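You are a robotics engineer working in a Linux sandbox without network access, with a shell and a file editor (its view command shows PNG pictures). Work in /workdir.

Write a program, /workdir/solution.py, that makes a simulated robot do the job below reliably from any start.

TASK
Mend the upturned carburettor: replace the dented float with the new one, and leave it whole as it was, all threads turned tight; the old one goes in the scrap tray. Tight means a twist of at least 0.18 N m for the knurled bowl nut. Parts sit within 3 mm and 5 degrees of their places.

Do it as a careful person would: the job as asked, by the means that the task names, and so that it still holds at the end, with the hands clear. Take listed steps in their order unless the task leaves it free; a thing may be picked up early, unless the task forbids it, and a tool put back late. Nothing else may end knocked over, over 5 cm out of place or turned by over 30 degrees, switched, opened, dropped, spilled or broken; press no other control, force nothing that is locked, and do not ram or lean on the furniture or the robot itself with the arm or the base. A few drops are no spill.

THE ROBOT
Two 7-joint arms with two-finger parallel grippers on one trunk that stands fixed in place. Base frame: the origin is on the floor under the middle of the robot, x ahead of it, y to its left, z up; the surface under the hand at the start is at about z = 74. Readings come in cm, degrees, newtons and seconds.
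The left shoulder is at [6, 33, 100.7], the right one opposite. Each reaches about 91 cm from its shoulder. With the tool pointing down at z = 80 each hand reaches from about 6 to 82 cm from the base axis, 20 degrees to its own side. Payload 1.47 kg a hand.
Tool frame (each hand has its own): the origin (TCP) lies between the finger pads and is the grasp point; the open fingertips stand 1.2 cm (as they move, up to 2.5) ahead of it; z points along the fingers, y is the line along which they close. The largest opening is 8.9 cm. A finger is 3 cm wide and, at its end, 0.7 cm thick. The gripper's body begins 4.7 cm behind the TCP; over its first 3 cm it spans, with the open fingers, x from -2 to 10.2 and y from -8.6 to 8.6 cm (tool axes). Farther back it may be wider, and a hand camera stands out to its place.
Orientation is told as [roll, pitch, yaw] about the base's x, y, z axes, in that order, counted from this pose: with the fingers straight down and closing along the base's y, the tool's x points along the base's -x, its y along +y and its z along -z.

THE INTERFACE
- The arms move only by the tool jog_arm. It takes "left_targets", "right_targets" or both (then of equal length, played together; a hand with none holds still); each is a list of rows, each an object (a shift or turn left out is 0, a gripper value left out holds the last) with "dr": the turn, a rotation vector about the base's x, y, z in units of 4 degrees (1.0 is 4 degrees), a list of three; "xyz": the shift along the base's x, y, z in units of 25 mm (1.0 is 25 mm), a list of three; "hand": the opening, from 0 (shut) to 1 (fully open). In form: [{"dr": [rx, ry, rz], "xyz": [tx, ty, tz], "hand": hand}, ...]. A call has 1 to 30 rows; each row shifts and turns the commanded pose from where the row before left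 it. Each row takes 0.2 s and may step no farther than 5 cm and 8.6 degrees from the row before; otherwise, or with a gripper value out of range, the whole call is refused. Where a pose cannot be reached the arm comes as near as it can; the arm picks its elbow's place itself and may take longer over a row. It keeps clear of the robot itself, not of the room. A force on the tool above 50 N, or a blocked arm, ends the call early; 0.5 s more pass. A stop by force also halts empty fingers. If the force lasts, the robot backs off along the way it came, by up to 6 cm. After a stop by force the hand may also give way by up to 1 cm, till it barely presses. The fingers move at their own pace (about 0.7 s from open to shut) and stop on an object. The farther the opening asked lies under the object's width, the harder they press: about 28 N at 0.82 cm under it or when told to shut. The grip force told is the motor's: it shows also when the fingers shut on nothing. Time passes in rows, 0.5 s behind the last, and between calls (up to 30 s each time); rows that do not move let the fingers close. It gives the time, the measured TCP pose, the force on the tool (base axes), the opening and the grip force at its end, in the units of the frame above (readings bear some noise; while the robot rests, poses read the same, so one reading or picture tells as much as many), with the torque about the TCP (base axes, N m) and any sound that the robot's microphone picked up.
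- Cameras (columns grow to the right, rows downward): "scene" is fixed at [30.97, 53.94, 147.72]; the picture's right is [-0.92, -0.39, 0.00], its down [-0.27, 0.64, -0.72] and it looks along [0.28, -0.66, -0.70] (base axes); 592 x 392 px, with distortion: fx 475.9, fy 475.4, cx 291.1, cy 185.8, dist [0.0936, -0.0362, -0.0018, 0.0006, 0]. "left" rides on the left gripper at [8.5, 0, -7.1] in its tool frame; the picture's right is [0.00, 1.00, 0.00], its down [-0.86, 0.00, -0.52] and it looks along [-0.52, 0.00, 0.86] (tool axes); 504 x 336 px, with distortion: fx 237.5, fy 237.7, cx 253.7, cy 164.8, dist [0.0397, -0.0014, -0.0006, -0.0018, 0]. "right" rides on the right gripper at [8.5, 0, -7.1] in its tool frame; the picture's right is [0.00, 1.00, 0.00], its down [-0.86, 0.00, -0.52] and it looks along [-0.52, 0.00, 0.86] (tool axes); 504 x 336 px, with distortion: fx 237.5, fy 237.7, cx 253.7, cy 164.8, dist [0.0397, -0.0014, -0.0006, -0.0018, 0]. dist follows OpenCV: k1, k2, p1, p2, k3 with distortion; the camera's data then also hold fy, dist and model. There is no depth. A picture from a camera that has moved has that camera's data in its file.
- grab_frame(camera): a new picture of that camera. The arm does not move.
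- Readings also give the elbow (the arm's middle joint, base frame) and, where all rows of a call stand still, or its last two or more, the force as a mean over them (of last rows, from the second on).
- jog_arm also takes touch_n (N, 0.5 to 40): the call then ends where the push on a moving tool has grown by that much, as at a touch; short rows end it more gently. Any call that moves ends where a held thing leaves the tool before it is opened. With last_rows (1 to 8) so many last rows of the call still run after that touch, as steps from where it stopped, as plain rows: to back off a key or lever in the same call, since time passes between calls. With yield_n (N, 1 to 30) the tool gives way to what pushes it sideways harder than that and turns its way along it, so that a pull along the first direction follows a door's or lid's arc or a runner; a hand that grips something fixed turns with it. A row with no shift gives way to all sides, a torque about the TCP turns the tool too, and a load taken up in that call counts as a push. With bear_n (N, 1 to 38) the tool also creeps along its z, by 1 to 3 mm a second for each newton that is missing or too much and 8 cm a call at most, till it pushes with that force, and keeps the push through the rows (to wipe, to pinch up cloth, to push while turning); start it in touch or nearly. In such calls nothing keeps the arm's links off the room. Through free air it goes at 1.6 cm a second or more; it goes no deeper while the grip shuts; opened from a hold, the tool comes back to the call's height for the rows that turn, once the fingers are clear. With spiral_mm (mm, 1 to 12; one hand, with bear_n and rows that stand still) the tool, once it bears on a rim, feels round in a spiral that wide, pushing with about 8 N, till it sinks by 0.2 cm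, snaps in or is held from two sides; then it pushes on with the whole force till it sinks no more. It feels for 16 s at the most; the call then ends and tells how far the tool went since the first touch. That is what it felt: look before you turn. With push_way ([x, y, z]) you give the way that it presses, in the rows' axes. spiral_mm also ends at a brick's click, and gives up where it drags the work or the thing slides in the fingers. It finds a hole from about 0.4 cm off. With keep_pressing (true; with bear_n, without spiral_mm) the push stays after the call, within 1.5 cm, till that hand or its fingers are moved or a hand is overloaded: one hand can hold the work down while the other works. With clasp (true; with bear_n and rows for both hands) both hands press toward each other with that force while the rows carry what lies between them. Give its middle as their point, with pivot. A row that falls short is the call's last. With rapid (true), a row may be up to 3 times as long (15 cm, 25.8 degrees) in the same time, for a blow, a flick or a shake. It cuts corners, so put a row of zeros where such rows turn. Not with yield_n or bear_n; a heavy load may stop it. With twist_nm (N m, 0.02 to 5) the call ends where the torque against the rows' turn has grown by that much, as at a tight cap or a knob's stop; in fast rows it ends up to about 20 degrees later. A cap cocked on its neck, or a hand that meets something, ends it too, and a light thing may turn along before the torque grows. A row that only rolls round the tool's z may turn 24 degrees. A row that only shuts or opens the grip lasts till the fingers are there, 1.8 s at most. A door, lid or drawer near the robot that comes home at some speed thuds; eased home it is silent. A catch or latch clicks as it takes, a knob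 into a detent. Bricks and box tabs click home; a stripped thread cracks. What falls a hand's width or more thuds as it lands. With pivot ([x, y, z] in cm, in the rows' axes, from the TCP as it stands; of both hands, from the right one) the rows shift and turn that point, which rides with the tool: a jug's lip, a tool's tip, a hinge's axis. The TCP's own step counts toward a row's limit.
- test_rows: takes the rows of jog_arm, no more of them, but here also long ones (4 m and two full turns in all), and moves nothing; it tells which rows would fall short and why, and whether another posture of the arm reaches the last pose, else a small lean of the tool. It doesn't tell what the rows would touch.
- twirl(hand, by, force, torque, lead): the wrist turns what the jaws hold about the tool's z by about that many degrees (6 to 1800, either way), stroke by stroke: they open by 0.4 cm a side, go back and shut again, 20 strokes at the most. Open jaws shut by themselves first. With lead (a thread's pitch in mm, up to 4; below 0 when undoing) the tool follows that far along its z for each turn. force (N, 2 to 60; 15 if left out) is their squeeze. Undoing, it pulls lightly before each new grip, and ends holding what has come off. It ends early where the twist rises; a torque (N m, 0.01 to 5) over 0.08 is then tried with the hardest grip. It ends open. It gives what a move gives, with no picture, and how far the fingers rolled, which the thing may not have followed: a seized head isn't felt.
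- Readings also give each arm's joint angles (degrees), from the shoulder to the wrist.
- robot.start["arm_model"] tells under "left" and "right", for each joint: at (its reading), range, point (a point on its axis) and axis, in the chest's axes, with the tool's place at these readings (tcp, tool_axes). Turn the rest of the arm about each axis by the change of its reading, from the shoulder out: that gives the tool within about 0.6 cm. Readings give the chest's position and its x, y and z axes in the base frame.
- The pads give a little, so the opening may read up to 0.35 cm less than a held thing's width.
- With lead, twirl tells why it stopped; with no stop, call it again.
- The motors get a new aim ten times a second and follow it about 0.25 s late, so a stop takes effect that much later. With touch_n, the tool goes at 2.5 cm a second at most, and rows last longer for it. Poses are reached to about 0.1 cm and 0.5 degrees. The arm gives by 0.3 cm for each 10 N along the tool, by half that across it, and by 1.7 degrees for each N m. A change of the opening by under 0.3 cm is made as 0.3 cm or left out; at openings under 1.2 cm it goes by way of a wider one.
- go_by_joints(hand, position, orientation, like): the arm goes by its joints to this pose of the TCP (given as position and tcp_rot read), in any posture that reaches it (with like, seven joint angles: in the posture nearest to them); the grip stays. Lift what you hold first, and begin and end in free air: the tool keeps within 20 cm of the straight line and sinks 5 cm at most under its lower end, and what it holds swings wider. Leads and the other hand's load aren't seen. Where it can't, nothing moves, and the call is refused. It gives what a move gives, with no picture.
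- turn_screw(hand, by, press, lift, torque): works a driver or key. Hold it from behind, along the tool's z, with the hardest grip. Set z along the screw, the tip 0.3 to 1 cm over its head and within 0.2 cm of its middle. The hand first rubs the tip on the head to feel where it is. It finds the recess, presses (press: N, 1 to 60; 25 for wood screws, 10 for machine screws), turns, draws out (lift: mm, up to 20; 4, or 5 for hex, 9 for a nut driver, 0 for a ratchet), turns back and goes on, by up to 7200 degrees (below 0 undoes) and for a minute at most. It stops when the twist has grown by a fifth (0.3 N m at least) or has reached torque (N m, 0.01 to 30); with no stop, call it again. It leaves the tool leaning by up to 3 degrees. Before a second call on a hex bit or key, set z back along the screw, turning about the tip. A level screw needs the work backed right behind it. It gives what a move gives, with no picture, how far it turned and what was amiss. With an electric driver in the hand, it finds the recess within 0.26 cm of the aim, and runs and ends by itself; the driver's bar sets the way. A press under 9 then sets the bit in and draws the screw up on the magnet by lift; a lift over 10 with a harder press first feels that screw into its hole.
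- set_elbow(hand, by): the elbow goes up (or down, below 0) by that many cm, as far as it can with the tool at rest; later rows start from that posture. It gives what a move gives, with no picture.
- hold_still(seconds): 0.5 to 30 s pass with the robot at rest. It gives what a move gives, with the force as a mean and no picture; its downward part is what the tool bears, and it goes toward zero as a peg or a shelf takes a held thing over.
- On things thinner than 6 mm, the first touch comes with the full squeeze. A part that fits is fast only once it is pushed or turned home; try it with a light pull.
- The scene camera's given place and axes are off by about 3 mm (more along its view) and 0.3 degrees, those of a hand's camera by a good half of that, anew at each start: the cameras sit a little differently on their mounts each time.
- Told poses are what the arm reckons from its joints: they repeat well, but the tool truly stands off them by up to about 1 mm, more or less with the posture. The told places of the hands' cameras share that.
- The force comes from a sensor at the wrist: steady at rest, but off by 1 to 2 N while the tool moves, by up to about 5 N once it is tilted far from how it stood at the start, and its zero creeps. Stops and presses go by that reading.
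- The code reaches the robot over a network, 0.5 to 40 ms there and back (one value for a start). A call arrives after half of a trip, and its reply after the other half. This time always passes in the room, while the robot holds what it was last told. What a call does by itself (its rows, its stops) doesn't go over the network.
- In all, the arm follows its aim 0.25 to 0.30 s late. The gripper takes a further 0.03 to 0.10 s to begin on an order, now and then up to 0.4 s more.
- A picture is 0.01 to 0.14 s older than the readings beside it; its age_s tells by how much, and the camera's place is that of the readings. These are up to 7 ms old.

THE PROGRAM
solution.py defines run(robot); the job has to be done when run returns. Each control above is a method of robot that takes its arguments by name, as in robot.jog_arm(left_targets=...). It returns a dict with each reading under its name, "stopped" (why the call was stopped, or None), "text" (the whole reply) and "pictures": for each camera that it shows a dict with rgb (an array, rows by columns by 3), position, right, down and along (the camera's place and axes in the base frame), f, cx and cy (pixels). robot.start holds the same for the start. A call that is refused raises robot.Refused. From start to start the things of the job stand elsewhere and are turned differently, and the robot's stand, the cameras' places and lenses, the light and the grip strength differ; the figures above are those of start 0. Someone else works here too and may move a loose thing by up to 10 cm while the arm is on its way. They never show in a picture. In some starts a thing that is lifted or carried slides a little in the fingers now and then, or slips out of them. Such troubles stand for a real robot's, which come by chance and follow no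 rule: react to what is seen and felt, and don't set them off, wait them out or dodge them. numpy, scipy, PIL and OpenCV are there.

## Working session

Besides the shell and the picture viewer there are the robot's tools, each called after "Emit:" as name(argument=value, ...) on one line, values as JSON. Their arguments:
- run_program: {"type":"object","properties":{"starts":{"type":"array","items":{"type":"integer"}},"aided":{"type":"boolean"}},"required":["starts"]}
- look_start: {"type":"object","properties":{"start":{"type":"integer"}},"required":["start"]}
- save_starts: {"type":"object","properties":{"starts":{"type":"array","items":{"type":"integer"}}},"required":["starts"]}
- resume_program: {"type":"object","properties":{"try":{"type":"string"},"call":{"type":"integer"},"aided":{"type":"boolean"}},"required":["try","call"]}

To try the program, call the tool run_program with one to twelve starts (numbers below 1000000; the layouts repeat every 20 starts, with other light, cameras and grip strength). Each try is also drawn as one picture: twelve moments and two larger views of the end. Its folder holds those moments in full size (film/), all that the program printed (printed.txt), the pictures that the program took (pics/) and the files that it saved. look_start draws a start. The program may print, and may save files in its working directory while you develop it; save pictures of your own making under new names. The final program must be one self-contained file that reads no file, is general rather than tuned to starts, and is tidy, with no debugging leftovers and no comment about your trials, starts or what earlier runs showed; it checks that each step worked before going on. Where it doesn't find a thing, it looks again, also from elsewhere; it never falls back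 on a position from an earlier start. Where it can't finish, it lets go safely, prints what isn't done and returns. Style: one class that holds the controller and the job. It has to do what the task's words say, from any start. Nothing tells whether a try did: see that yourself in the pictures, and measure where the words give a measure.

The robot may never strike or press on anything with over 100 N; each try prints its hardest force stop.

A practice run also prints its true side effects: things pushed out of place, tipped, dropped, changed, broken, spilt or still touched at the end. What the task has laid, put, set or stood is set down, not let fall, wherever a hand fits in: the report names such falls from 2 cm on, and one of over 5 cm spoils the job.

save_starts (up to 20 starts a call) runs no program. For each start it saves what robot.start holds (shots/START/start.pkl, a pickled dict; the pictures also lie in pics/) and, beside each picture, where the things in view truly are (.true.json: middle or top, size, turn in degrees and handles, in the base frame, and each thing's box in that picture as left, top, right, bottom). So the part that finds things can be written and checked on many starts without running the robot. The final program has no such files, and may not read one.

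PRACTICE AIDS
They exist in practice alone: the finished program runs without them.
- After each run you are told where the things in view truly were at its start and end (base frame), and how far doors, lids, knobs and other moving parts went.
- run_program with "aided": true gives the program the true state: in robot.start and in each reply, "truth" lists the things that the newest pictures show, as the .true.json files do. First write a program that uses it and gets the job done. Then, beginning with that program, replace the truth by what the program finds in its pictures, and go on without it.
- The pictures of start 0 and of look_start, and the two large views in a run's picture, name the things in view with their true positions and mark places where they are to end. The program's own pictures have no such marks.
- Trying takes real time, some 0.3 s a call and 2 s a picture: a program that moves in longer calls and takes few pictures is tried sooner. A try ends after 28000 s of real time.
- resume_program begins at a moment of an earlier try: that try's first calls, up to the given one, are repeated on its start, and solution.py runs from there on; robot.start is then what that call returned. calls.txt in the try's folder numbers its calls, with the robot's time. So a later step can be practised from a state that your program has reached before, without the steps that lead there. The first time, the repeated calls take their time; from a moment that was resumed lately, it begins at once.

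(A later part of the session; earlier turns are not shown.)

View /workdir/v/a.png

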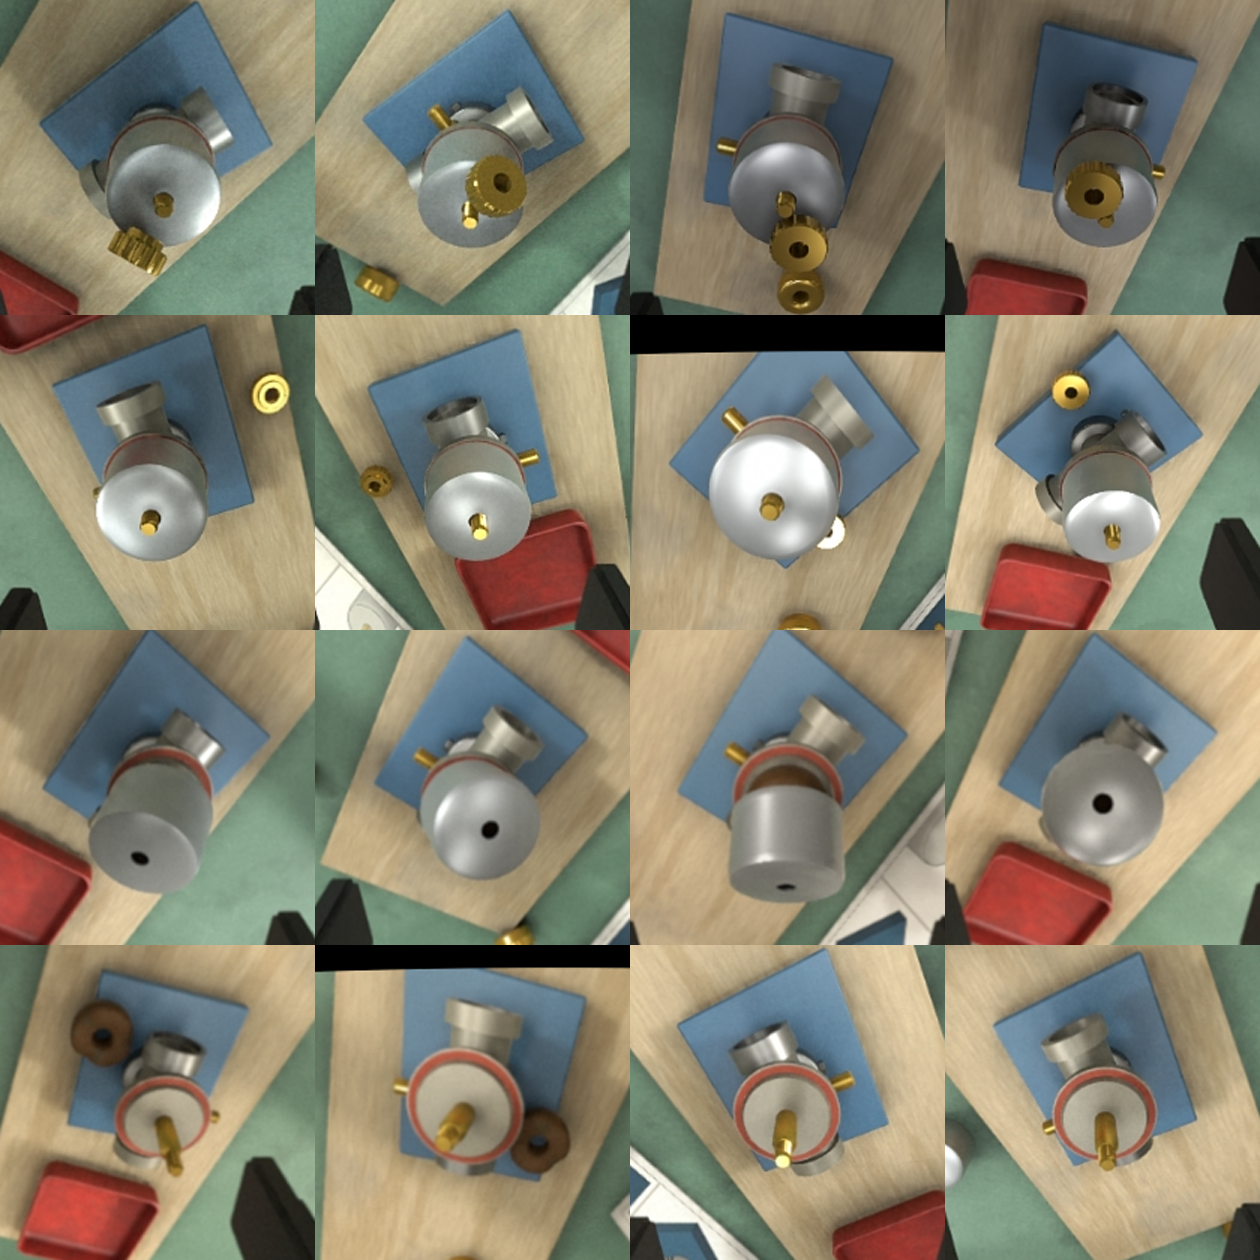

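```bash
cd /workdir && cat mk.sh && wc -l src/* && cat src/a_head.py src/b_vision.py
```

```text
#!/bin/bash
cd /workdir; cat src/a_head.py src/b_vision.py src/c_job.py > solution.py
[ "$1" = dev ] && cat src/z_dev.py >> solution.py
[ -n "$2" ] && cat src/$2.py >> solution.py
python -c "import solution" && wc -l solution.py
   14 src/a_head.py
  421 src/b_vision.py
  677 src/c_job.py
   23 src/xa.py
   22 src/xb.py
   51 src/z_dev.py
 1208 total
"""Replace the dented float of an upturned carburettor.

Things are found by fitting the outlines of their known shapes to the pictures.
Lengths are in cm and angles in degrees; places are in the base frame unless named otherwise.
"""
from contextlib import suppress
from itertools import product
from types import SimpleNamespace

import cv2
import numpy as np
from scipy import ndimage
from scipy.spatial.transform import Rotation

# ---------------------------------------------------------------- the robot

UP = np.array([0.0, 0.0, 1.0])
SIDE = {"left": 1.0, "right": -1.0}
SHOULDER = {hand: np.array([6.0, 33.0 * side]) for hand, side in SIDE.items()}
REST = {hand: np.array([33.0, 40.0 * side, 106.0]) for hand, side in SIDE.items()}
REST_JOINTS = [-14.0, -40.0, 0.0, 135.0, 0.0, 84.0, 0.0]
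REACH = 68.5  # from the shoulder, as seen from above, with the tool pointing down
PITCH_RANGE = (-36.0, 63.0)  # over which camera and wrist stay off the table
TOOL_DOWN = np.diag([-1.0, 1.0, -1.0])
FULL_OPENING = 8.9
CAMERA_PLACE = np.array([8.5, 0.0, -7.05])
CAMERA_AXES = np.array([[0.0, 1.0, 0.0], [-0.8572, 0.0, -0.5150], [-0.5150, 0.0, 0.8572]])
# Straight stretches of a fully open finger's outline as its own camera sees it (tool frame).
FINGER_EDGES = np.array([
    [[0.745, 4.411, 1.057], [-0.744, 4.394, 1.036]],
    [[-1.329, 4.401, 0.174], [-1.344, 4.405, -1.920]],
    [[1.359, 5.330, 0.022], [1.369, 5.324, 0.855]],
    [[1.356, 5.422, -2.401], [1.353, 5.419, -0.971]],
    [[1.384, 5.177, 1.283], [1.384, 4.859, 1.280]],
])
# An aim is the tool's [x, y, z, roll, pitch, yaw]; its yaw counts on past a half turn.
LIFT, SPIN = np.eye(6)[[2, 5]]

# ---------------------------------------------------------------- the things

TABLE_TOP = 74.0
BOARD_TOP = TABLE_TOP + 1.8
POST_TOP = BOARD_TOP + 12.8
TRAVEL_HEIGHT = POST_TOP + 6.0
THREAD_PITCH = 0.125
STROKE = 240.0
MOST_STROKES = 18
LEAST_TWIST, WANTED_TWIST = 0.2, 0.28  # N m

DARK, GLARE, GREEN, WOOD, BLUE, RED, BRASS, BROWN, GREY = range(9)
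NUT, BOWL, OLD_FLOAT, NEW_FLOAT = "nut", "bowl", "dented float", "new float"
FIXTURES = BOARD, STAND, TRAY = "board", "carburettor", "scrap tray"


def turned(radius, height, lower_fillet, upper_fillet):
    """Surface points of a cylinder with rounded edges, about its middle."""
    bend = np.radians([0, 22.5, 45, 67.5, 90])
    around = np.radians(np.arange(0, 360, 10))
    return np.array([
        [ring * np.cos(angle), ring * np.sin(angle), level]
        for fillet, end in ((lower_fillet, -1), (upper_fillet, 1))
        for ring, level in zip(radius - fillet * (1 - np.cos(bend)),
                               end * (height / 2 - fillet * (1 - np.sin(bend))))
        for angle in around])


def slab(length, width, height, corner):
    """Edge points of a box with rounded upright corners, about its middle."""
    return np.array([
        [x * (length / 2 - corner * (1 - np.cos(bend))),
         y * (width / 2 - corner * (1 - np.sin(bend))), z * height / 2]
        for x, y, z in product((-1, 1), repeat=3) for bend in np.radians([0, 45, 90])])


def round_part(colour, clouds, foot, squeeze, has_top=False):
    """A part that belongs on the post, with its underside `foot` above the board."""
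    cloud = np.vstack(clouds)
    size = np.ptp(cloud, axis=0)
    return SimpleNamespace(
        colour=colour, surround=[c for c in range(GREEN, GREY + 1) if c != colour], size=size,
        seat=BOARD_TOP + foot + size[2] / 2, cloud=cloud, blocks=np.array([[-size / 2, size / 2]]),
        grip=size[0] - squeeze, has_top=has_top)


def fixture(colour, size, corner, foot, blocks):
    """A flat box standing at the height `foot`. Of its solid blocks, the first can bear a part."""
    return SimpleNamespace(
        colour=colour, surround=[c for c in (GREEN, WOOD) if c != colour], size=np.array(size),
        seat=foot + size[2] / 2, cloud=slab(*size, corner), blocks=np.array(blocks))


SHAPES = {
    NUT: round_part(BRASS, [turned(1.26, 1.0, 0.05, 0.05) + 0.2 * UP, turned(0.88, 1.4, 0.05, 0.05)],
                    foot=11.8, squeeze=1.0, has_top=True),
    BOWL: round_part(GREY, [turned(2.68, 3.6, 0.05, 0.6)], foot=8.2, squeeze=0.56, has_top=True),
    OLD_FLOAT: round_part(BROWN, [turned(2.1, 2.2, 0.45, 0.45)], foot=8.6, squeeze=0.65),
    NEW_FLOAT: round_part(BRASS, [turned(2.1, 2.2, 0.45, 0.45)], foot=8.6, squeeze=0.55),
    BOARD: fixture(WOOD, (48.0, 20.0, 1.8), 0.1, TABLE_TOP, [[(-24, -10, -0.9), (24, 10, 0.9)]]),
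    STAND: fixture(BLUE, (12.5, 10.5, 1.6), 0.25, BOARD_TOP, [
        [(-6.3, -5.3, -0.8), (6.3, 5.3, 0.8)],
        [(-5.0, -2.3, 2.0), (5.0, 2.3, 6.5)],
        [(-0.5, -4.4, 4.0), (0.5, 4.4, 7.0)],
        [(-2.6, -2.6, 0.0), (2.6, 2.6, 12.5)]]),
    TRAY: fixture(RED, (11.3, 11.3, 2.6), 0.85, BOARD_TOP, [
        [(-5.8, -5.8, -1.3), (5.8, 5.8, -0.9)],
        [(-5.8, -5.8, -1.3), (-5.3, 5.8, 1.3)], [(5.3, -5.8, -1.3), (5.8, 5.8, 1.3)],
        [(-5.8, -5.8, -1.3), (5.8, -5.3, 1.3)], [(-5.8, 5.3, -1.3), (5.8, 5.8, 1.3)]]),
}

# The table is mapped in square cells, and searched from above the lookouts.
CELL = 0.5
GRID = np.moveaxis(np.mgrid[10:100:CELL, -75:75:CELL], 0, 2)
LOOKOUTS = np.array([[45.0, -8.0], [48.0, -38.0], [62.0, -12.0], [55.0, 12.0], [45.0, 38.0]])

# Freedoms of a fit, each a shift followed by a turn.
ANY_WAY = np.eye(6)
SHIFT = ANY_WAY[:3]
SLIDE = ANY_WAY[:2]
SLIDE_AND_SPIN = ANY_WAY[[0, 1, 5]]
RISE = ANY_WAY[2:3]

# ---------------------------------------------------------------- geometry


def unit(vectors):
    return vectors / np.maximum(np.linalg.norm(vectors, axis=-1, keepdims=True), 1e-9)


def apart(a, b):
    """Distance between two places as seen from above."""
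    return np.linalg.norm(np.asarray(a)[..., :2] - np.asarray(b)[..., :2], axis=-1)


def at_height(places, height):
    return np.stack(np.broadcast_arrays(places[..., 0], places[..., 1], height), axis=-1)


def turn(vector):
    return Rotation.from_rotvec(vector, degrees=True).as_matrix()


def turn_vector(matrix):
    return Rotation.from_matrix(matrix).as_rotvec(degrees=True)


def lean_of(axis):
    """The turn about a level axis that takes straight up to `axis`."""
    hinge = np.cross(UP, axis) + [1e-7, 0.0, 0.0]
    return unit(hinge) * np.degrees(np.arctan2(np.linalg.norm(hinge), axis[2]))


def pose_of(place, axes=np.eye(3)):
    return SimpleNamespace(place=np.array(place, float), axes=axes)


def from_frame(pose, points):
    return np.asarray(points) @ pose.axes.T + pose.place


def into_frame(pose, points):
    return (np.asarray(points) - pose.place) @ pose.axes


def tilt_of(pose):
    return np.linalg.norm(lean_of(pose.axes[:, 2]))


def tool_pose(aim):
    return pose_of(aim[:3], Rotation.from_euler("xyz", aim[3:], degrees=True).as_matrix() @ TOOL_DOWN)


def aim_at(place, yaw, pitch=0.0, point=(0.0, 0.0, 0.0)):
    """The aim that brings a point of the tool frame to a place."""
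    aim = np.array([*place, 0.0, pitch, yaw])
    aim[:3] -= tool_pose(aim).axes @ point
    return aim


def backed_off(aim, distance):
    return np.r_[from_frame(tool_pose(aim), [0.0, 0.0, -distance]), aim[3:]]


def raised(aim):
    return aim + LIFT * max(TRAVEL_HEIGHT - aim[2], 0.0)


def rows_between(start, goal, count):
    poses = [tool_pose(aim) for aim in np.linspace(start, goal, count + 1)]
    return [{"xyz": ((b.place - a.place) / 2.5).tolist(), "dr": (turn_vector(b.axes @ a.axes.T) / 4).tolist()}
            for a, b in zip(poses, poses[1:])]


def fingertip(opening):
    """How far the fingertips stand ahead of the TCP at this opening."""
    return np.sqrt(5.7 ** 2 - (opening / 2 - 0.83) ** 2) - 3.1


def hand_spheres(opening):
    """Spheres (x, y, z in the tool frame, and radius) that stand for fingers, body and wrist."""
    tip, half = fingertip(opening), opening / 2
    return np.array([
        *product((-1.4, 0, 1.4), (-half - 0.8, -half, half, half + 0.8), (tip, tip - 1.5, tip - 3), [0.1]),
        *product((-0.8, 0.8), (-half - 1.2, half + 1.2), [tip - 5.0], [1.0]),
        *product((-2, 2, 6), (-8.6, -4.3, 0, 4.3, 8.6), (-4.7, -7.7), [0.7]),
        *product([10.2], (-4.3, 0, 4.3), (-5.7, -8.7), [0.7]),
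        *product([0], [0], (-12, -16, -20), [5.5]),
        *product([0], [0], (-25, -30), [9.0])])


# ---------------------------------------------------------------- pictures


def project(view, points):
    seen = (np.asarray(points) - view.origin) @ view.axes.T
    return seen[..., :2] / np.maximum(seen[..., 2:], 0.5) * view.focal + view.middle


def onto_level(view, pixels, height):
    """Where the rays through these pixels meet a level plane."""
    flat = (pixels - view.middle) / view.focal
    rays = np.column_stack([flat, np.ones(len(flat))]) @ view.axes
    return view.origin + rays * (height - view.origin[2]) / np.minimum(rays[:, 2:], -0.05)


def sample(image, pixels, order=1):
    return ndimage.map_coordinates(image, [pixels[..., 1], pixels[..., 0]], order=order)


def log_colours(rgb):
    """Redness, blueness and brightness of each pixel, on log scales."""
    logs = np.log(cv2.GaussianBlur(rgb, (0, 0), 0.8) + 4.0)
    return np.dstack([logs[..., 0] - logs[..., 1], logs[..., 2] - logs[..., 1], logs.max(2)])


def table_colour(rgb):
    """The table's log colour: the greenest of the picture's widespread colours."""
    pixels = log_colours(rgb).reshape(-1, 3)
    pixels = pixels[(pixels[:, 2] > np.log(55)) & (pixels[:, 2] < np.log(235))]
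    bins = np.arange(-0.7, 0.21, 0.02)
    counts = np.histogram2d(pixels[:, 0], pixels[:, 1], [bins, bins])[0]
    counts = ndimage.gaussian_filter(counts, 1.2)
    peaks = np.argwhere((counts == ndimage.maximum_filter(counts, 5)) & (counts > 0.2 * counts.max()))
    peak = bins[min(peaks, key=lambda cell: 2 * cell[0] + cell[1])] + 0.01
    return np.median(pixels[apart(pixels, peak) < 0.06], axis=0)


def label_colours(rgb, table):
    """Name each pixel's colour, judged against the table's so that a cast does no harm."""
    red, blue, light = np.moveaxis(log_colours(rgb) - table, 2, 0)
    return np.select([
        (rgb[..., :2].min(2) > 235) & (blue > -0.27),
        (red > 0.55) & (blue > -0.12 - 0.25 * (red - 0.55)),
        (red > 0.42 - 0.25 * blue) & (blue < -0.05),
        (blue < -0.27) & ((red > 0.1) | (rgb[..., 0] > 235)),
        light < -0.95,
        (blue > 0.2) & (red < blue - 0.2),
        (red < 0.115) & (blue < 0.2),
        (red > 0.25) & (blue < 0.6 * (red - 0.27)),
    ], [GLARE, RED, BROWN, BRASS, DARK, BLUE, GREEN, WOOD], GREY).astype(np.uint8)


def mask_fingers(view, tool, opening):
    """Mark what the fingers and their links cover in their own camera's picture as unseen."""
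    covered = np.zeros_like(view.labels)
    tip, half = fingertip(opening), opening / 2
    pad = list(product((-1.4, 1.4), (half - 0.05, half + 0.95), (tip, tip - 5.0)))
    link = list(product((-1.4, 1.8), (half + 0.3, half + 1.7), (tip - 3.9, tip - 5.0)))
    link += list(product((-1.4, 1.8), (half + 0.3, half / 2 + 4.0), (tip - 6.5,)))
    for corners, side in product((pad, link), (-1, 1)):
        pixels = project(view, from_frame(tool, np.array(corners) * [1, side, 1]))
        cv2.fillConvexPoly(covered, cv2.convexHull(pixels.round().astype(np.int32)), 1)
    view.labels[ndimage.binary_dilation(covered, iterations=2)] = DARK


def robust_step(slopes, gaps, tolerance):
    """The change that best closes the gaps, heeding those beyond the tolerance ever less."""
    step = np.zeros(slopes.shape[1])
    for width in (3 * tolerance, 2 * tolerance, tolerance, tolerance):
        weights = 1 / (1 + ((gaps - slopes @ step) / width) ** 2) ** 2
        weighted = slopes.T * weights
        step = np.linalg.solve(weighted @ slopes + np.eye(len(step)), weighted @ gaps)
    return step


def mount_error(view):
    """How far a hand camera sits off its told place, from the outline of its open fingers.

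    Returns the offset in the tool frame and the share of the outline that agrees with it.
    """
    along = np.linspace(0, 1, 10)[:, None]
    edges = [(a, b, side) for side in (1, -1) for a, b in FINGER_EDGES * [1, side, 1]]
    points = np.vstack([a + (b - a) * along for a, b, _ in edges])
    ahead = points + np.repeat([(b - a) * side * 0.01 for a, b, side in edges], len(along), axis=0)
    camera = SimpleNamespace(origin=CAMERA_PLACE, axes=CAMERA_AXES, focal=view.focal, middle=view.middle)
    for reach in (14, 8, 4, 4):
        pixels = project(camera, points)
        normals = unit(project(camera, ahead) - pixels) @ [[0, 1], [-1, 0]]
        offsets = np.arange(-reach, reach + 0.1, 0.25)
        profiles = sample(view.rgb.max(2), pixels[:, None] + normals[:, None] * offsets[:, None])
        rise = ndimage.gaussian_filter1d(profiles, 4, axis=1, order=1, mode="nearest")
        if reach > 4:
            rise /= profiles + 10
        gaps = offsets[rise.argmax(1)]
        slopes = [((project(camera, points - 0.01 * way) - pixels) * normals).sum(1) / 0.01
                  for way in np.eye(3)]
        slopes = np.column_stack(slopes + [np.full(len(gaps), 0.3)])
        step = robust_step(slopes, gaps, reach / 5)
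        camera.origin = camera.origin + step[:3]
    return camera.origin - CAMERA_PLACE, np.mean(abs(gaps - slopes @ step) < 0.6)


def outline(view, shape, pose, count=72):
    """Points (in the shape's frame) spread round its outline in a view, with outward normals."""
    pixels = project(view, from_frame(pose, shape.cloud))
    first = cv2.convexHull(pixels.astype(np.float32), returnPoints=False)[:, 0]
    second = np.roll(first, -1)
    edges = pixels[second] - pixels[first]
    lengths = np.linalg.norm(edges, axis=1) + 1e-9
    ends = np.cumsum(lengths)
    marks = (np.arange(count) + 0.5) / count * ends[-1]
    edge = np.searchsorted(ends, marks)
    back = ((ends[edge] - marks) / lengths[edge])[:, None]
    points = shape.cloud[first[edge]] * back + shape.cloud[second[edge]] * (1 - back)
    return points, unit(edges[edge]) @ [[0, -1], [1, 0]]


def edge_gaps(view, shape, pixels, normals, reach):
    """How far out along each normal the shape's colour ends, or NaN where it does not."""
    offsets = np.arange(-reach - 4, reach + 4.1, 0.5)
    lines = pixels[:, None] + normals[:, None] * offsets[:, None]
    labels = sample(view.labels, lines, order=0)
    inside = ndimage.uniform_filter1d(np.isin(labels, (shape.colour, GLARE)) * 1.0, 5, axis=1)[:, 4:-12]
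    outside = ndimage.uniform_filter1d(np.isin(labels, shape.surround) * 1.0, 5, axis=1)[:, 14:-2]
    colours = np.dstack([sample(view.rgb[..., channel], lines) for channel in range(3)])
    own = unit(unit(colours[labels == shape.colour]).sum(0))
    change = ndimage.gaussian_filter1d(colours, 2.5, axis=1, order=1)
    change = np.linalg.norm(change - change @ np.outer(own, own), axis=2)  # gleams count little
    gate = inside * outside
    merit = np.minimum(gate, 0.6) * change[:, 8:-8] / (1 + (offsets[8:-8] / reach) ** 2)
    rows, best = np.arange(len(pixels)), merit.argmax(1)
    before, peak, after = (change[rows, best + k] for k in (7, 8, 9))
    fine = np.clip(0.25 * (after - before) / np.maximum(2 * peak - before - after, 1e-3), -0.5, 0.5)
    return np.where(gate[rows, best] > 0.3, offsets[best + 8] + fine, np.nan)


def fit_outline(views, shape, start, freedoms, reach):
    """Move a pose within its freedoms till the shape's outline lies on its edges in all views.

    `reach` is how far off (cm) the start may be. Each picture may shift a little, so that the
    cameras' errors average out. The result carries `match`, the share of the visible outline that
    lies on an edge in at least two views (if there are two), and `support`, the sum over all views.
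    """
    pose = pose_of(start.place, start.axes)
    pose.match = pose.support = 0.0
    freedoms = freedoms / np.repeat([1.0, shape.size[0] / 2], 3)
    for narrowing in (1.0, 1.0, 0.6, 0.4, 0.25, 0.15, 0.0, 0.0):
        slopes, gaps, spans, visible = [], [], [], []
        for view, own in zip(views, np.eye(len(views))):
            points, normals = outline(view, shape, pose)
            points = from_frame(pose, points)
            pixels = project(view, points)
            scale = view.focal[0] / np.linalg.norm(pose.place - view.origin)
            spans.append(int(np.clip(reach * narrowing * scale, 4, 40)))
            gaps.append(edge_gaps(view, shape, pixels, normals, spans[-1]))
            visible.append(np.isfinite(gaps[-1]) | (sample(view.labels, pixels + 3 * normals, order=0) != DARK))
            motions = freedoms[:, None, :3] + np.cross(freedoms[:, None, 3:], points - pose.place)
            slope = ((project(view, points + 0.01 * motions) - pixels) * normals).sum(2).T / 0.01
            slopes.append(np.hstack([slope, 0.5 * np.kron(own, normals)]))
        slopes, gaps = np.array(slopes), np.array(gaps)
        found = np.isfinite(gaps)
        if found.sum() < 8:
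            return pose
        step = robust_step(slopes[found], gaps[found], np.mean(spans) / 3.5)
        motion = step[:len(freedoms)] @ freedoms
        pose.place = pose.place + motion[:3]
        pose.axes = turn(np.degrees(motion[3:])) @ pose.axes
    hits = np.nansum(np.exp(-((gaps - slopes @ step) / 1.2) ** 2), axis=1)
    pose.match = np.sort(hits / np.maximum(np.sum(visible, axis=1), 24))[-2:][0]
    pose.support = hits.sum() / gaps.shape[1]
    return pose


def patches(view, shape, height):
    """Poses, at this height, of the patches in a view whose colour and size suit the shape."""
    mask = ndimage.binary_opening(ndimage.binary_closing(view.labels == shape.colour, iterations=2))
    found = []
    for contour in cv2.findContours(mask.astype(np.uint8), cv2.RETR_EXTERNAL, cv2.CHAIN_APPROX_NONE)[0]:
        if len(contour) < 16:
            continue
        rim = onto_level(view, contour[:, 0], height)[:, :2]
        middle, sides, angle = cv2.minAreaRect(rim.astype(np.float32))
        in_range = 15 < middle[0] < 100 and abs(middle[1]) < 75
        if in_range and min(sides) > 0.3 * shape.size[1] and 0.5 < max(sides) / shape.size[0] < 2.2:
            angle += 90 * (sides[1] > sides[0])
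            found.append(pose_of([*middle, height], turn(angle * UP)))
    return found


def bare_table(views):
    """The cells of the table that one of these views shows bare."""
    cells = at_height(GRID, TABLE_TOP)
    return np.any([sample(ndimage.minimum_filter(view.labels == GREEN, 3), project(view, cells), order=0)
                   for view in views], axis=0)


def depth_inside(cells):
    """How deep (cm) each cell lies inside the marked region."""
    return ndimage.distance_transform_edt(cells, CELL)


def likely_places(views, shape, cells, allowed):
    """Of these cells, the few where the views show a blob of the shape's colour and size."""
    labels = np.array([sample(view.labels, project(view, cells), order=0) for view in views])
    share = np.sum(labels == shape.colour, axis=0) / np.maximum(np.sum(labels != DARK, axis=0), 1.5)
    blur = shape.size[1] / CELL / 4
    blobs = (ndimage.gaussian_filter(share, blur) - 1.2 * ndimage.gaussian_filter(share, 2.5 * blur)) * allowed
    peaks = (blobs == ndimage.maximum_filter(blobs, 9)) & (blobs > 0.08)
    return cells[peaks][np.argsort(-blobs[peaks])[:4]]


def top_evidence(views, shape, pose):
    """1 if a part's supposed top is a plain face with a small dark hole, -1 if not, 0 if it is unseen."""
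    top = UP * shape.size[2] / 2
    radii = np.r_[0.2, np.linspace(0.6, 1.08, 9)]
    spots = from_frame(pose, top + radii[:, None, None] * turned(1.0, 0, 0, 0)[:36])
    verdicts = []
    for view in views:
        if unit(into_frame(pose, view.origin) - top)[2] > 0.4:
            light = np.log(sample(view.rgb.max(2), project(view, spots)) + 4)
            face = ndimage.gaussian_filter1d(light[1:], 1, axis=1, mode="wrap")
            grooves = np.minimum(np.maximum.accumulate(face), np.maximum.accumulate(face[::-1])[::-1]) - face
            verdicts.append(1 if grooves.max(0).mean() < 0.04 and light[0].mean() < face.mean() - 0.3 else -1)
    return min(verdicts, default=0)
```

```bash
cd /workdir && sed -n 1,420p src/c_job.py
```

```text
# ---------------------------------------------------------------- the controller and the job


class CarburettorRepair:
    """Works with one hand at a time while the other rests. A failed check raises RuntimeError."""

    def __init__(self, robot):
        self.robot = robot
        self.readings = dict(robot.start)
        self.hand = "left"
        self.aim = self.measured()
        self.held = None  # the part being carried: its name, and its pose in the tool frame
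        self.things = {}  # the last known pose of everything else
        self.table_colours, self.mount_errors = {}, {}
        self.views = []
        self.bare = np.zeros(GRID.shape[:2], bool)
        self.clutter = np.zeros(GRID.shape[:2])

    # ------------------------------------------------------------ the job

    def mend(self):
        steps = [
            ("find the things", self.survey),
            ("take the nut off", self.set_aside, NUT),
            ("take the bowl off", self.set_aside, BOWL),
            ("put the dented float in the scrap tray", self.scrap_old_float),
            ("fit the new float", self.fit, NEW_FLOAT),
            ("fit the bowl", self.fit, BOWL),
            ("screw the nut on tight", self.screw_nut_on),
            ("see that the dented float is still in the tray", self.keep_scrapped),
        ]
        while steps and self.attempt(*steps[0]):
            steps.pop(0)
        self.attempt("take the hands away", self.rest)
        print("Not done: " + "; ".join(step[0] for step in steps) if steps else "The carburettor is mended.")

    def attempt(self, label, step, *arguments):
        """Do a step, letting go and starting it afresh whenever it fails. Tell whether it worked."""
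        for _ in range(8):
            try:
                step(*arguments)
                return True
            except (RuntimeError, self.robot.Refused) as trouble:
                print(f"Trying to {label}: {trouble}")
                self.let_go()
        return False

    def survey(self):
        if not self.views:
            self.take_in([self.view_of(*shot) for shot in self.robot.start["pictures"].items()])
        self.use("right")
        self.rest()
        for name in FIXTURES:
            if name not in self.things:
                self.locate(name)
        self.things.update({name: self.seat_of(name) for name in (NUT, BOWL, OLD_FLOAT)})
        new_float = self.find_part(NEW_FLOAT)
        if new_float:
            self.things[NEW_FLOAT] = new_float
        else:
            self.locate(NEW_FLOAT)

    def set_aside(self, name):
        self.locate(name)
        if self.floor_under(self.things[name].place) > TABLE_TOP:
            self.pick_up(name)
            self.park()

    def scrap_old_float(self):
        self.fetch(OLD_FLOAT, TRAY)
        self.set_down([self.things[TRAY].place])
        if not self.is_scrapped():
            raise RuntimeError("the dented float does not lie in the tray")

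    def is_scrapped(self):
        self.locate(OLD_FLOAT)
        return np.all(abs(into_frame(self.things[TRAY], self.things[OLD_FLOAT].place)) < [3.8, 3.8, 0.7])

    def keep_scrapped(self):
        if not self.is_scrapped():
            self.scrap_old_float()

    def fit(self, name):
        """Slide a float or the bowl down the post to its seat."""
        self.fetch(name, STAND)
        home = self.lower_onto_post(self.aim[5])
        for _ in range(3):
            if self.aim[2] < home[2] + 0.35:
                break
            self.feel_for_hole()
            self.lower_till_borne(home[2] - 0.8)
        if self.aim[2] > home[2] + 0.9:
            raise RuntimeError(f"the {name} does not go down the post")
        self.release()
        self.check_seated(name)

    def screw_nut_on(self):
        self.fetch(NUT, STAND)
        home = self.lower_onto_post(self.easy_yaw(self.things[STAND].place) + STROKE / 2)
        first = home + LIFT * (self.aim[2] - home[2])
        if first[2] < home[2] + 0.25:
            raise RuntimeError("the nut sinks past the start of the thread")
        self.start_thread(first)
        seated = self.post_grasp(NUT, self.seat_of(NUT))
        gap = np.clip(first[2] - home[2], 0.5, 0.8)
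        for _ in range(MOST_STROKES):
            gap = max(gap - THREAD_PITCH * STROKE / 360, 0.05)
            self.regrip_nut(seated + LIFT * gap + SPIN * STROKE / 2)
            if not self.turn_nut(-STROKE, spin_pace=20 if gap > 0.3 else 10, twist_nm=0.12):
                self.grip(SHAPES[NUT].size[0] + 1.1)
                self.check_seated(NUT)
                if self.tighten_nut(seated) >= LEAST_TWIST:
                    return self.check_seated(NUT)
        raise RuntimeError("the nut does not come tight")

    # ------------------------------------------------------------ the post and the nut

    def seat_of(self, name):
        return pose_of(at_height(self.things[STAND].place, SHAPES[name].seat))

    def is_on_post(self, pose):
        return apart(pose.place, self.things[STAND].place) < 1.2 and pose.place[2] > POST_TOP - 4.5

    def post_grasp(self, name, pose):
        place = at_height(self.things[STAND].place, pose.place[2])
        return aim_at(place, self.easy_yaw(place), point=self.grasp_point(name))

    def lower_onto_post(self, yaw):
        """Lower the held part along the post till it touches. Return the aim that would seat it."""
        shape = SHAPES[self.held.name]
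        home = aim_at(self.seat_of(self.held.name).place, yaw, point=self.held.place)
        entry = home + LIFT * (POST_TOP + shape.size[2] / 2 - shape.seat)
        self.travel(entry + LIFT * 1.6)
        self.confirm(STAND)
        self.move(entry + LIFT * 0.7, pace=0.3, touch_n=3)
        self.lower_till_borne(home[2] - 0.8)
        return home

    def feel_for_hole(self):
        self.jog([{}] * 3, bear_n=5, spiral_mm=4)
        self.aim = self.measured()

    def check_seated(self, name):
        """Feel with the fingertips that a part's top stands as high as it does when seated."""
        opening = 1.9
        top = self.seat_of(name).place + UP * SHAPES[name].size[2] / 2
        touch = aim_at(top, self.aim[5], point=UP * fingertip(opening))
        self.move(touch + LIFT * 1.5, pace=1.0)
        self.grip(opening)
        self.aim = self.measured()
        self.lower_till_touch(touch[2] - 0.6)
        gap = self.aim[2] - touch[2]
        self.move(touch + LIFT * 1.5, pace=1.0)
        if abs(gap) > 0.28:
            raise RuntimeError(f"the {name} stands {gap:.1f} cm off its seat")
        self.things[name] = self.seat_of(name)

    def regrip_nut(self, aim):
        self.grip(SHAPES[NUT].size[0] + 1.1)
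        self.go(aim)
        self.close_on(NUT)

    def turn_nut(self, angle, **options):
        """Turn the gripped nut, following its thread. Tell whether it turned all the way."""
        return self.move(self.aim + (SPIN + LIFT * THREAD_PITCH / 360) * angle, **options)

    def nut_comes_away(self):
        """Pull lightly at the gripped nut."""
        return self.move(self.aim + LIFT * 0.9, pace=0.11, touch_n=3)

    def unscrew_nut(self, grasp):
        for stroke in range(MOST_STROKES):
            height = min(grasp[2] + stroke * THREAD_PITCH * STROKE / 360,
                         self.post_grasp(NUT, self.seat_of(NUT))[2] + 0.7)
            self.regrip_nut(aim_at(at_height(grasp, height), grasp[5] - STROKE / 2))
            self.turn_nut(STROKE)
            if self.nut_comes_away():
                return
        raise RuntimeError("the nut does not come off")

    def start_thread(self, first):
        """Turn the nut, which rests on the post at the aim `first`, till its thread holds it."""
        for attempt in range(3):
            if attempt:
                self.go(first + LIFT * 0.7)
                self.lower_till_touch(first[2] - 0.6)
                self.feel_for_hole()
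            self.move(self.aim - SPIN * STROKE, spin_pace=12, bear_n=3, twist_nm=0.12)
            self.move(self.aim + LIFT * 0.1)
            if not self.nut_comes_away():
                self.forget_held()
                return
        raise RuntimeError("the nut's thread does not take")

    def tighten_nut(self, seated):
        """Tighten the seated nut in small steps and let go. Return the greatest twist reached."""
        self.grip(SHAPES[NUT].size[0] + 1.1)
        self.go(self.aim + SPIN * (seated[5] + 40 - self.aim[5]))
        self.go(seated + SPIN * 40, pace=0.4)
        zero, greatest = self.reading("moment")[2], 0.0
        self.close_on(NUT)
        for _ in range(30):
            self.move(self.aim - SPIN * 3)
            twist = self.reading("moment")[2] - zero
            greatest = max(greatest, twist)
            fingers_slip = greatest > LEAST_TWIST + 0.02 and twist < greatest - 0.04
            if twist >= WANTED_TWIST or fingers_slip:
                break
        self.grip(SHAPES[NUT].size[0] + 1.1)
        return greatest

    # ------------------------------------------------------------ picking up and setting down

    def fetch(self, name, destination):
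        """Bring a part over a fixture, held upright and centred.

        A part that lies askew, or beyond the hand that reaches the fixture, goes by way of the table.
        """
        for _ in range(5):
            self.locate(name, self.things[destination].place)
            self.pick_up(name)
            square = self.held.axes[2, 2] < -0.999 and abs(self.aim[4]) < 2 and abs(self.held.place[0]) < 0.25
            if square and self.best_hand(self.things[destination].place) == self.hand:
                self.locate(destination)
                if self.measure_slide() < 0.7:
                    return
            self.park()
        raise RuntimeError(f"the {name} could not be taken squarely")

    def pick_up(self, name):
        """Take the part that has just been located, and lift it clear."""
        grasp = self.approach(name)
        pose = self.things[name]
        if not self.move(grasp, pace=0.4, touch_n=5):
            raise RuntimeError(f"the fingers met something on the way to the {name}")
        tool = tool_pose(self.measured())
        if name == NUT and self.is_on_post(pose):
            self.unscrew_nut(grasp)
        else:
            self.close_on(name)
        self.held = SimpleNamespace(
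            name=name, place=into_frame(tool, pose.place) * [1, 0, 1], axes=tool.axes.T @ pose.axes)
        del self.things[name]
        self.lift_clear()

    def approach(self, name):
        """Bring the open hand close to a part and see from there how it lies. Return the grasp."""
        shape = SHAPES[name]
        opening = shape.size[0] + 1.6
        for _ in range(3):
            pose = self.things[name]
            if self.is_on_post(pose):
                grasp = self.post_grasp(name, pose)
            else:
                grasp = self.first_feasible(self.grasps(name), name, opening)
            self.travel(backed_off(grasp, shape.size[2] + 1.5), opening)
            self.confirm(name)
            closer = self.find_part(name)
            if not closer or closer.axes[:, 2] @ pose.axes[:, 2] > 0.98:
                return grasp
            self.things[name] = closer
        raise RuntimeError(f"it is not clear how the {name} lies")

    @staticmethod
    def grasp_point(name):
        """Where a part's middle is held (tool frame): the fingertips end just short of its foot."""
        width, _, height = SHAPES[name].size
        return UP * (fingertip(width) + 0.3 - height / 2)

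    def grasps(self, name):
        """Aims that take a part across a level diameter, those best for standing it upright first."""
        pose = self.things[name]
        easy, lean, tilt = self.easy_yaw(pose.place), lean_of(pose.axes[:, 2]), tilt_of(pose)
        if 5 < tilt < 175:
            across = np.degrees(np.arctan2(-lean[0], lean[1]))
            sides = [(across + 180 * half_turns, tilt * (-1) ** half_turns) for half_turns in range(-4, 5)]
        else:
            sides = [(easy + spin, tilt) for spin in range(-135, 136, 15)]
        shifts = np.array(list(product((0, -0.4, 0.4, -0.8, 0.8), [0], (0, 0.25))))
        options = []
        for (yaw, tilt), pitch, shift in product(sides, np.linspace(*PITCH_RANGE, 12), shifts):
            left_over = abs(pitch - tilt - np.clip(pitch - tilt, *PITCH_RANGE))
            cost = (3 * max(left_over - 15, 0) + abs(pitch) + 1.2 * abs(pitch - tilt)
                    + 40 * abs(shift).sum() + 0.02 * abs(yaw - self.aim[5]))
            if abs(yaw - easy) < 160:
                options.append((cost, aim_at(pose.place, yaw, pitch, self.grasp_point(name) + shift)))
        return [aim for _, aim in sorted(options, key=lambda option: option[0])]

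    def close_on(self, name):
        self.grip(SHAPES[name].grip)
        if not self.spans(name):
            raise RuntimeError(f"the fingers did not close on the {name}")

    def spans(self, name):
        return abs(self.reading("width") - SHAPES[name].size[0]) < 0.38

    def lift_clear(self):
        height = min(SHAPES[self.held.name].size[2] + 2.0, TRAVEL_HEIGHT - self.aim[2])
        if height > 0.5 and not self.move(self.aim + LIFT * height, pace=0.4, touch_n=7):
            raise RuntimeError(f"the {self.forget_held()} is caught")

    def measure_slide(self):
        """See in the latest picture how far the held part has slid down, and allow for it."""
        shape, expected = SHAPES[self.held.name], self.held_pose()
        starts = [pose_of(expected.place - UP * drop, expected.axes) for drop in np.arange(0, shape.size[2], 0.8)]
        seen = max((fit_outline(self.views[-1:], shape, start, RISE, 0.6) for start in starts),
                   key=lambda fit: fit.match)
        if seen.match < 0.2:
            return np.inf
        slide = abs(expected.place[2] - seen.place[2])
        if slide > 0.3:
            self.held.place = into_frame(tool_pose(self.measured()), seen.place)
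        return slide

    def held_pose(self):
        tool = tool_pose(self.measured())
        return pose_of(from_frame(tool, self.held.place), tool.axes @ self.held.axes)

    def forget_held(self):
        """Note that the part is no longer carried, and where it was last. Return its name."""
        name = self.held.name
        self.things[name], self.held = self.held_pose(), None
        return name

    def release(self):
        self.grip(SHAPES[self.forget_held()].size[0] + 1.1)

    def park(self):
        """Set the held part on bare table near the carburettor, where both hands reach it."""
        free = (depth_inside(self.bare) > 5) & (GRID[..., 0] > 28)
        for shoulder in SHOULDER.values():
            free &= apart(GRID, shoulder) < REACH - 5
        for name in self.things.keys() - FIXTURES:
            free &= apart(GRID, self.things[name].place) > 10
        cost = apart(GRID, self.things[STAND].place) + 10 * (depth_inside(bare_table(self.views)) < 4)
        self.set_down(GRID[free][np.argsort(cost[free])[:600:40]])

    def set_down(self, spots):
        """Stand the held part on the first of these spots that the hand fits, and draw back."""
        held, shape = self.held, SHAPES[self.held.name]
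        pitch = np.clip(np.degrees(np.arctan2(held.axes[0, 2], -held.axes[2, 2])), *PITCH_RANGE)
        points = np.vstack([from_frame(held, shape.cloud), hand_spheres(shape.size[0])[:, :3]])
        depth = -np.min((points - held.place) @ tool_pose(aim_at(UP, 0.0, pitch)).axes[2])
        aims = []
        for spot in spots:
            place = at_height(spot, self.floor_under(spot) + depth + 0.3)
            yaws = sorted(self.easy_yaw(spot) + np.arange(-120, 121, 20), key=lambda yaw: abs(yaw - self.aim[5]))
            aims += [aim_at(place, yaw, pitch, held.place) for yaw in yaws]
        near = self.first_feasible(aims, held.name, shape.size[0] + 1.1)
        self.travel(near + LIFT * 4.0)
        if not self.move(near + LIFT * 1.2, pace=0.5, touch_n=4):
            raise RuntimeError(f"something lies where the {held.name} was to go")
        self.lower_till_borne(near[2] - 4.0)
        self.release()
        self.go(backed_off(self.aim, shape.size[2] + 1.0), pace=1.5)

    def let_go(self):
        """Leave the hand empty and in free air, setting down what it carries."""
        failures = (RuntimeError, self.robot.Refused)
        self.jog_and_read([{}] * 8)
        self.aim = self.measured()
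        for _ in range(2):
            if self.held:
                with suppress(*failures):
                    self.lift_clear()
                    self.look_round(LOOKOUTS[0])
                    self.measure_slide()
                    self.park()
        if self.held:
            with suppress(*failures):
                self.lower_till_touch(TABLE_TOP)
                self.release()
        with suppress(*failures):
            self.grip(self.reading("width") + 1.0)
            self.go(raised(self.aim), pace=1.5)

    # ------------------------------------------------------------ room for the hand

    def floor_under(self, places):
        """The height of what would bear a part at these places."""
        floor = np.full(places.shape[:-1], TABLE_TOP)
        for name in self.things.keys() & FIXTURES:
            pose, corner = self.things[name], SHAPES[name].blocks[0, 1]
            inside = np.all(abs(into_frame(pose, at_height(places, 0.0))[..., :2]) < corner[:2], axis=-1)
            floor = np.maximum(floor, inside * (pose.place[2] + corner[2]))
        return floor

    def clutter_at(self, places):
        """How deep these places lie in large things of unknown shape; below 0 outside them."""
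        cells = (np.atleast_2d(places)[:, :2] - GRID[0, 0]) / CELL
        return ndimage.map_coordinates(self.clutter, cells.T, order=1, mode="nearest")

    def has_room(self, aim, spheres, name):
        """Whether the hand touches nothing but the named part. Clutter counts as a steep bank."""
        points, radii = from_frame(tool_pose(aim), spheres[:, :3]), spheres[:, 3]
        heights = points[:, 2] - TABLE_TOP
        gaps = [heights, 0.53 * heights - 0.85 * self.clutter_at(points)]
        for other in self.things.keys() - {name}:
            local = into_frame(self.things[other], points)
            for low, high in SHAPES[other].blocks:
                beyond = np.maximum(low - local, local - high) - [0.25, 0.25, 0.0]
                gaps.append(np.linalg.norm(np.maximum(beyond, 0.0), axis=1))
        return np.all(np.min(gaps, axis=0) > radii)

    def first_feasible(self, aims, name, opening):
        """The first aim that the arm reaches with room for the hand, open or shut, all the way in."""
        spheres = np.vstack([hand_spheres(SHAPES[name].size[0])]
                            + [hand_spheres(opening) - [0, 0, back, 0] for back in (0, 2, 4)])
        out_of_reach = []
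        for aim in aims:
            if any(np.allclose(aim, other, atol=2) for other in out_of_reach):
                continue
            if self.has_room(aim, spheres, name) and self.has_room(aim + LIFT * 4, spheres, name):
                path = [self.aim, raised(backed_off(aim, 5.0)), aim, raised(aim)]
                rows = [row for leg in zip(path, path[1:], (6, 2, 2)) for row in rows_between(*leg)]
                if "fall short" not in self.robot.test_rows(**{f"{self.hand}_targets": rows})["text"]:
                    return aim
                out_of_reach.append(aim)
        raise RuntimeError(f"there is no room or reach to handle the {name}")
```

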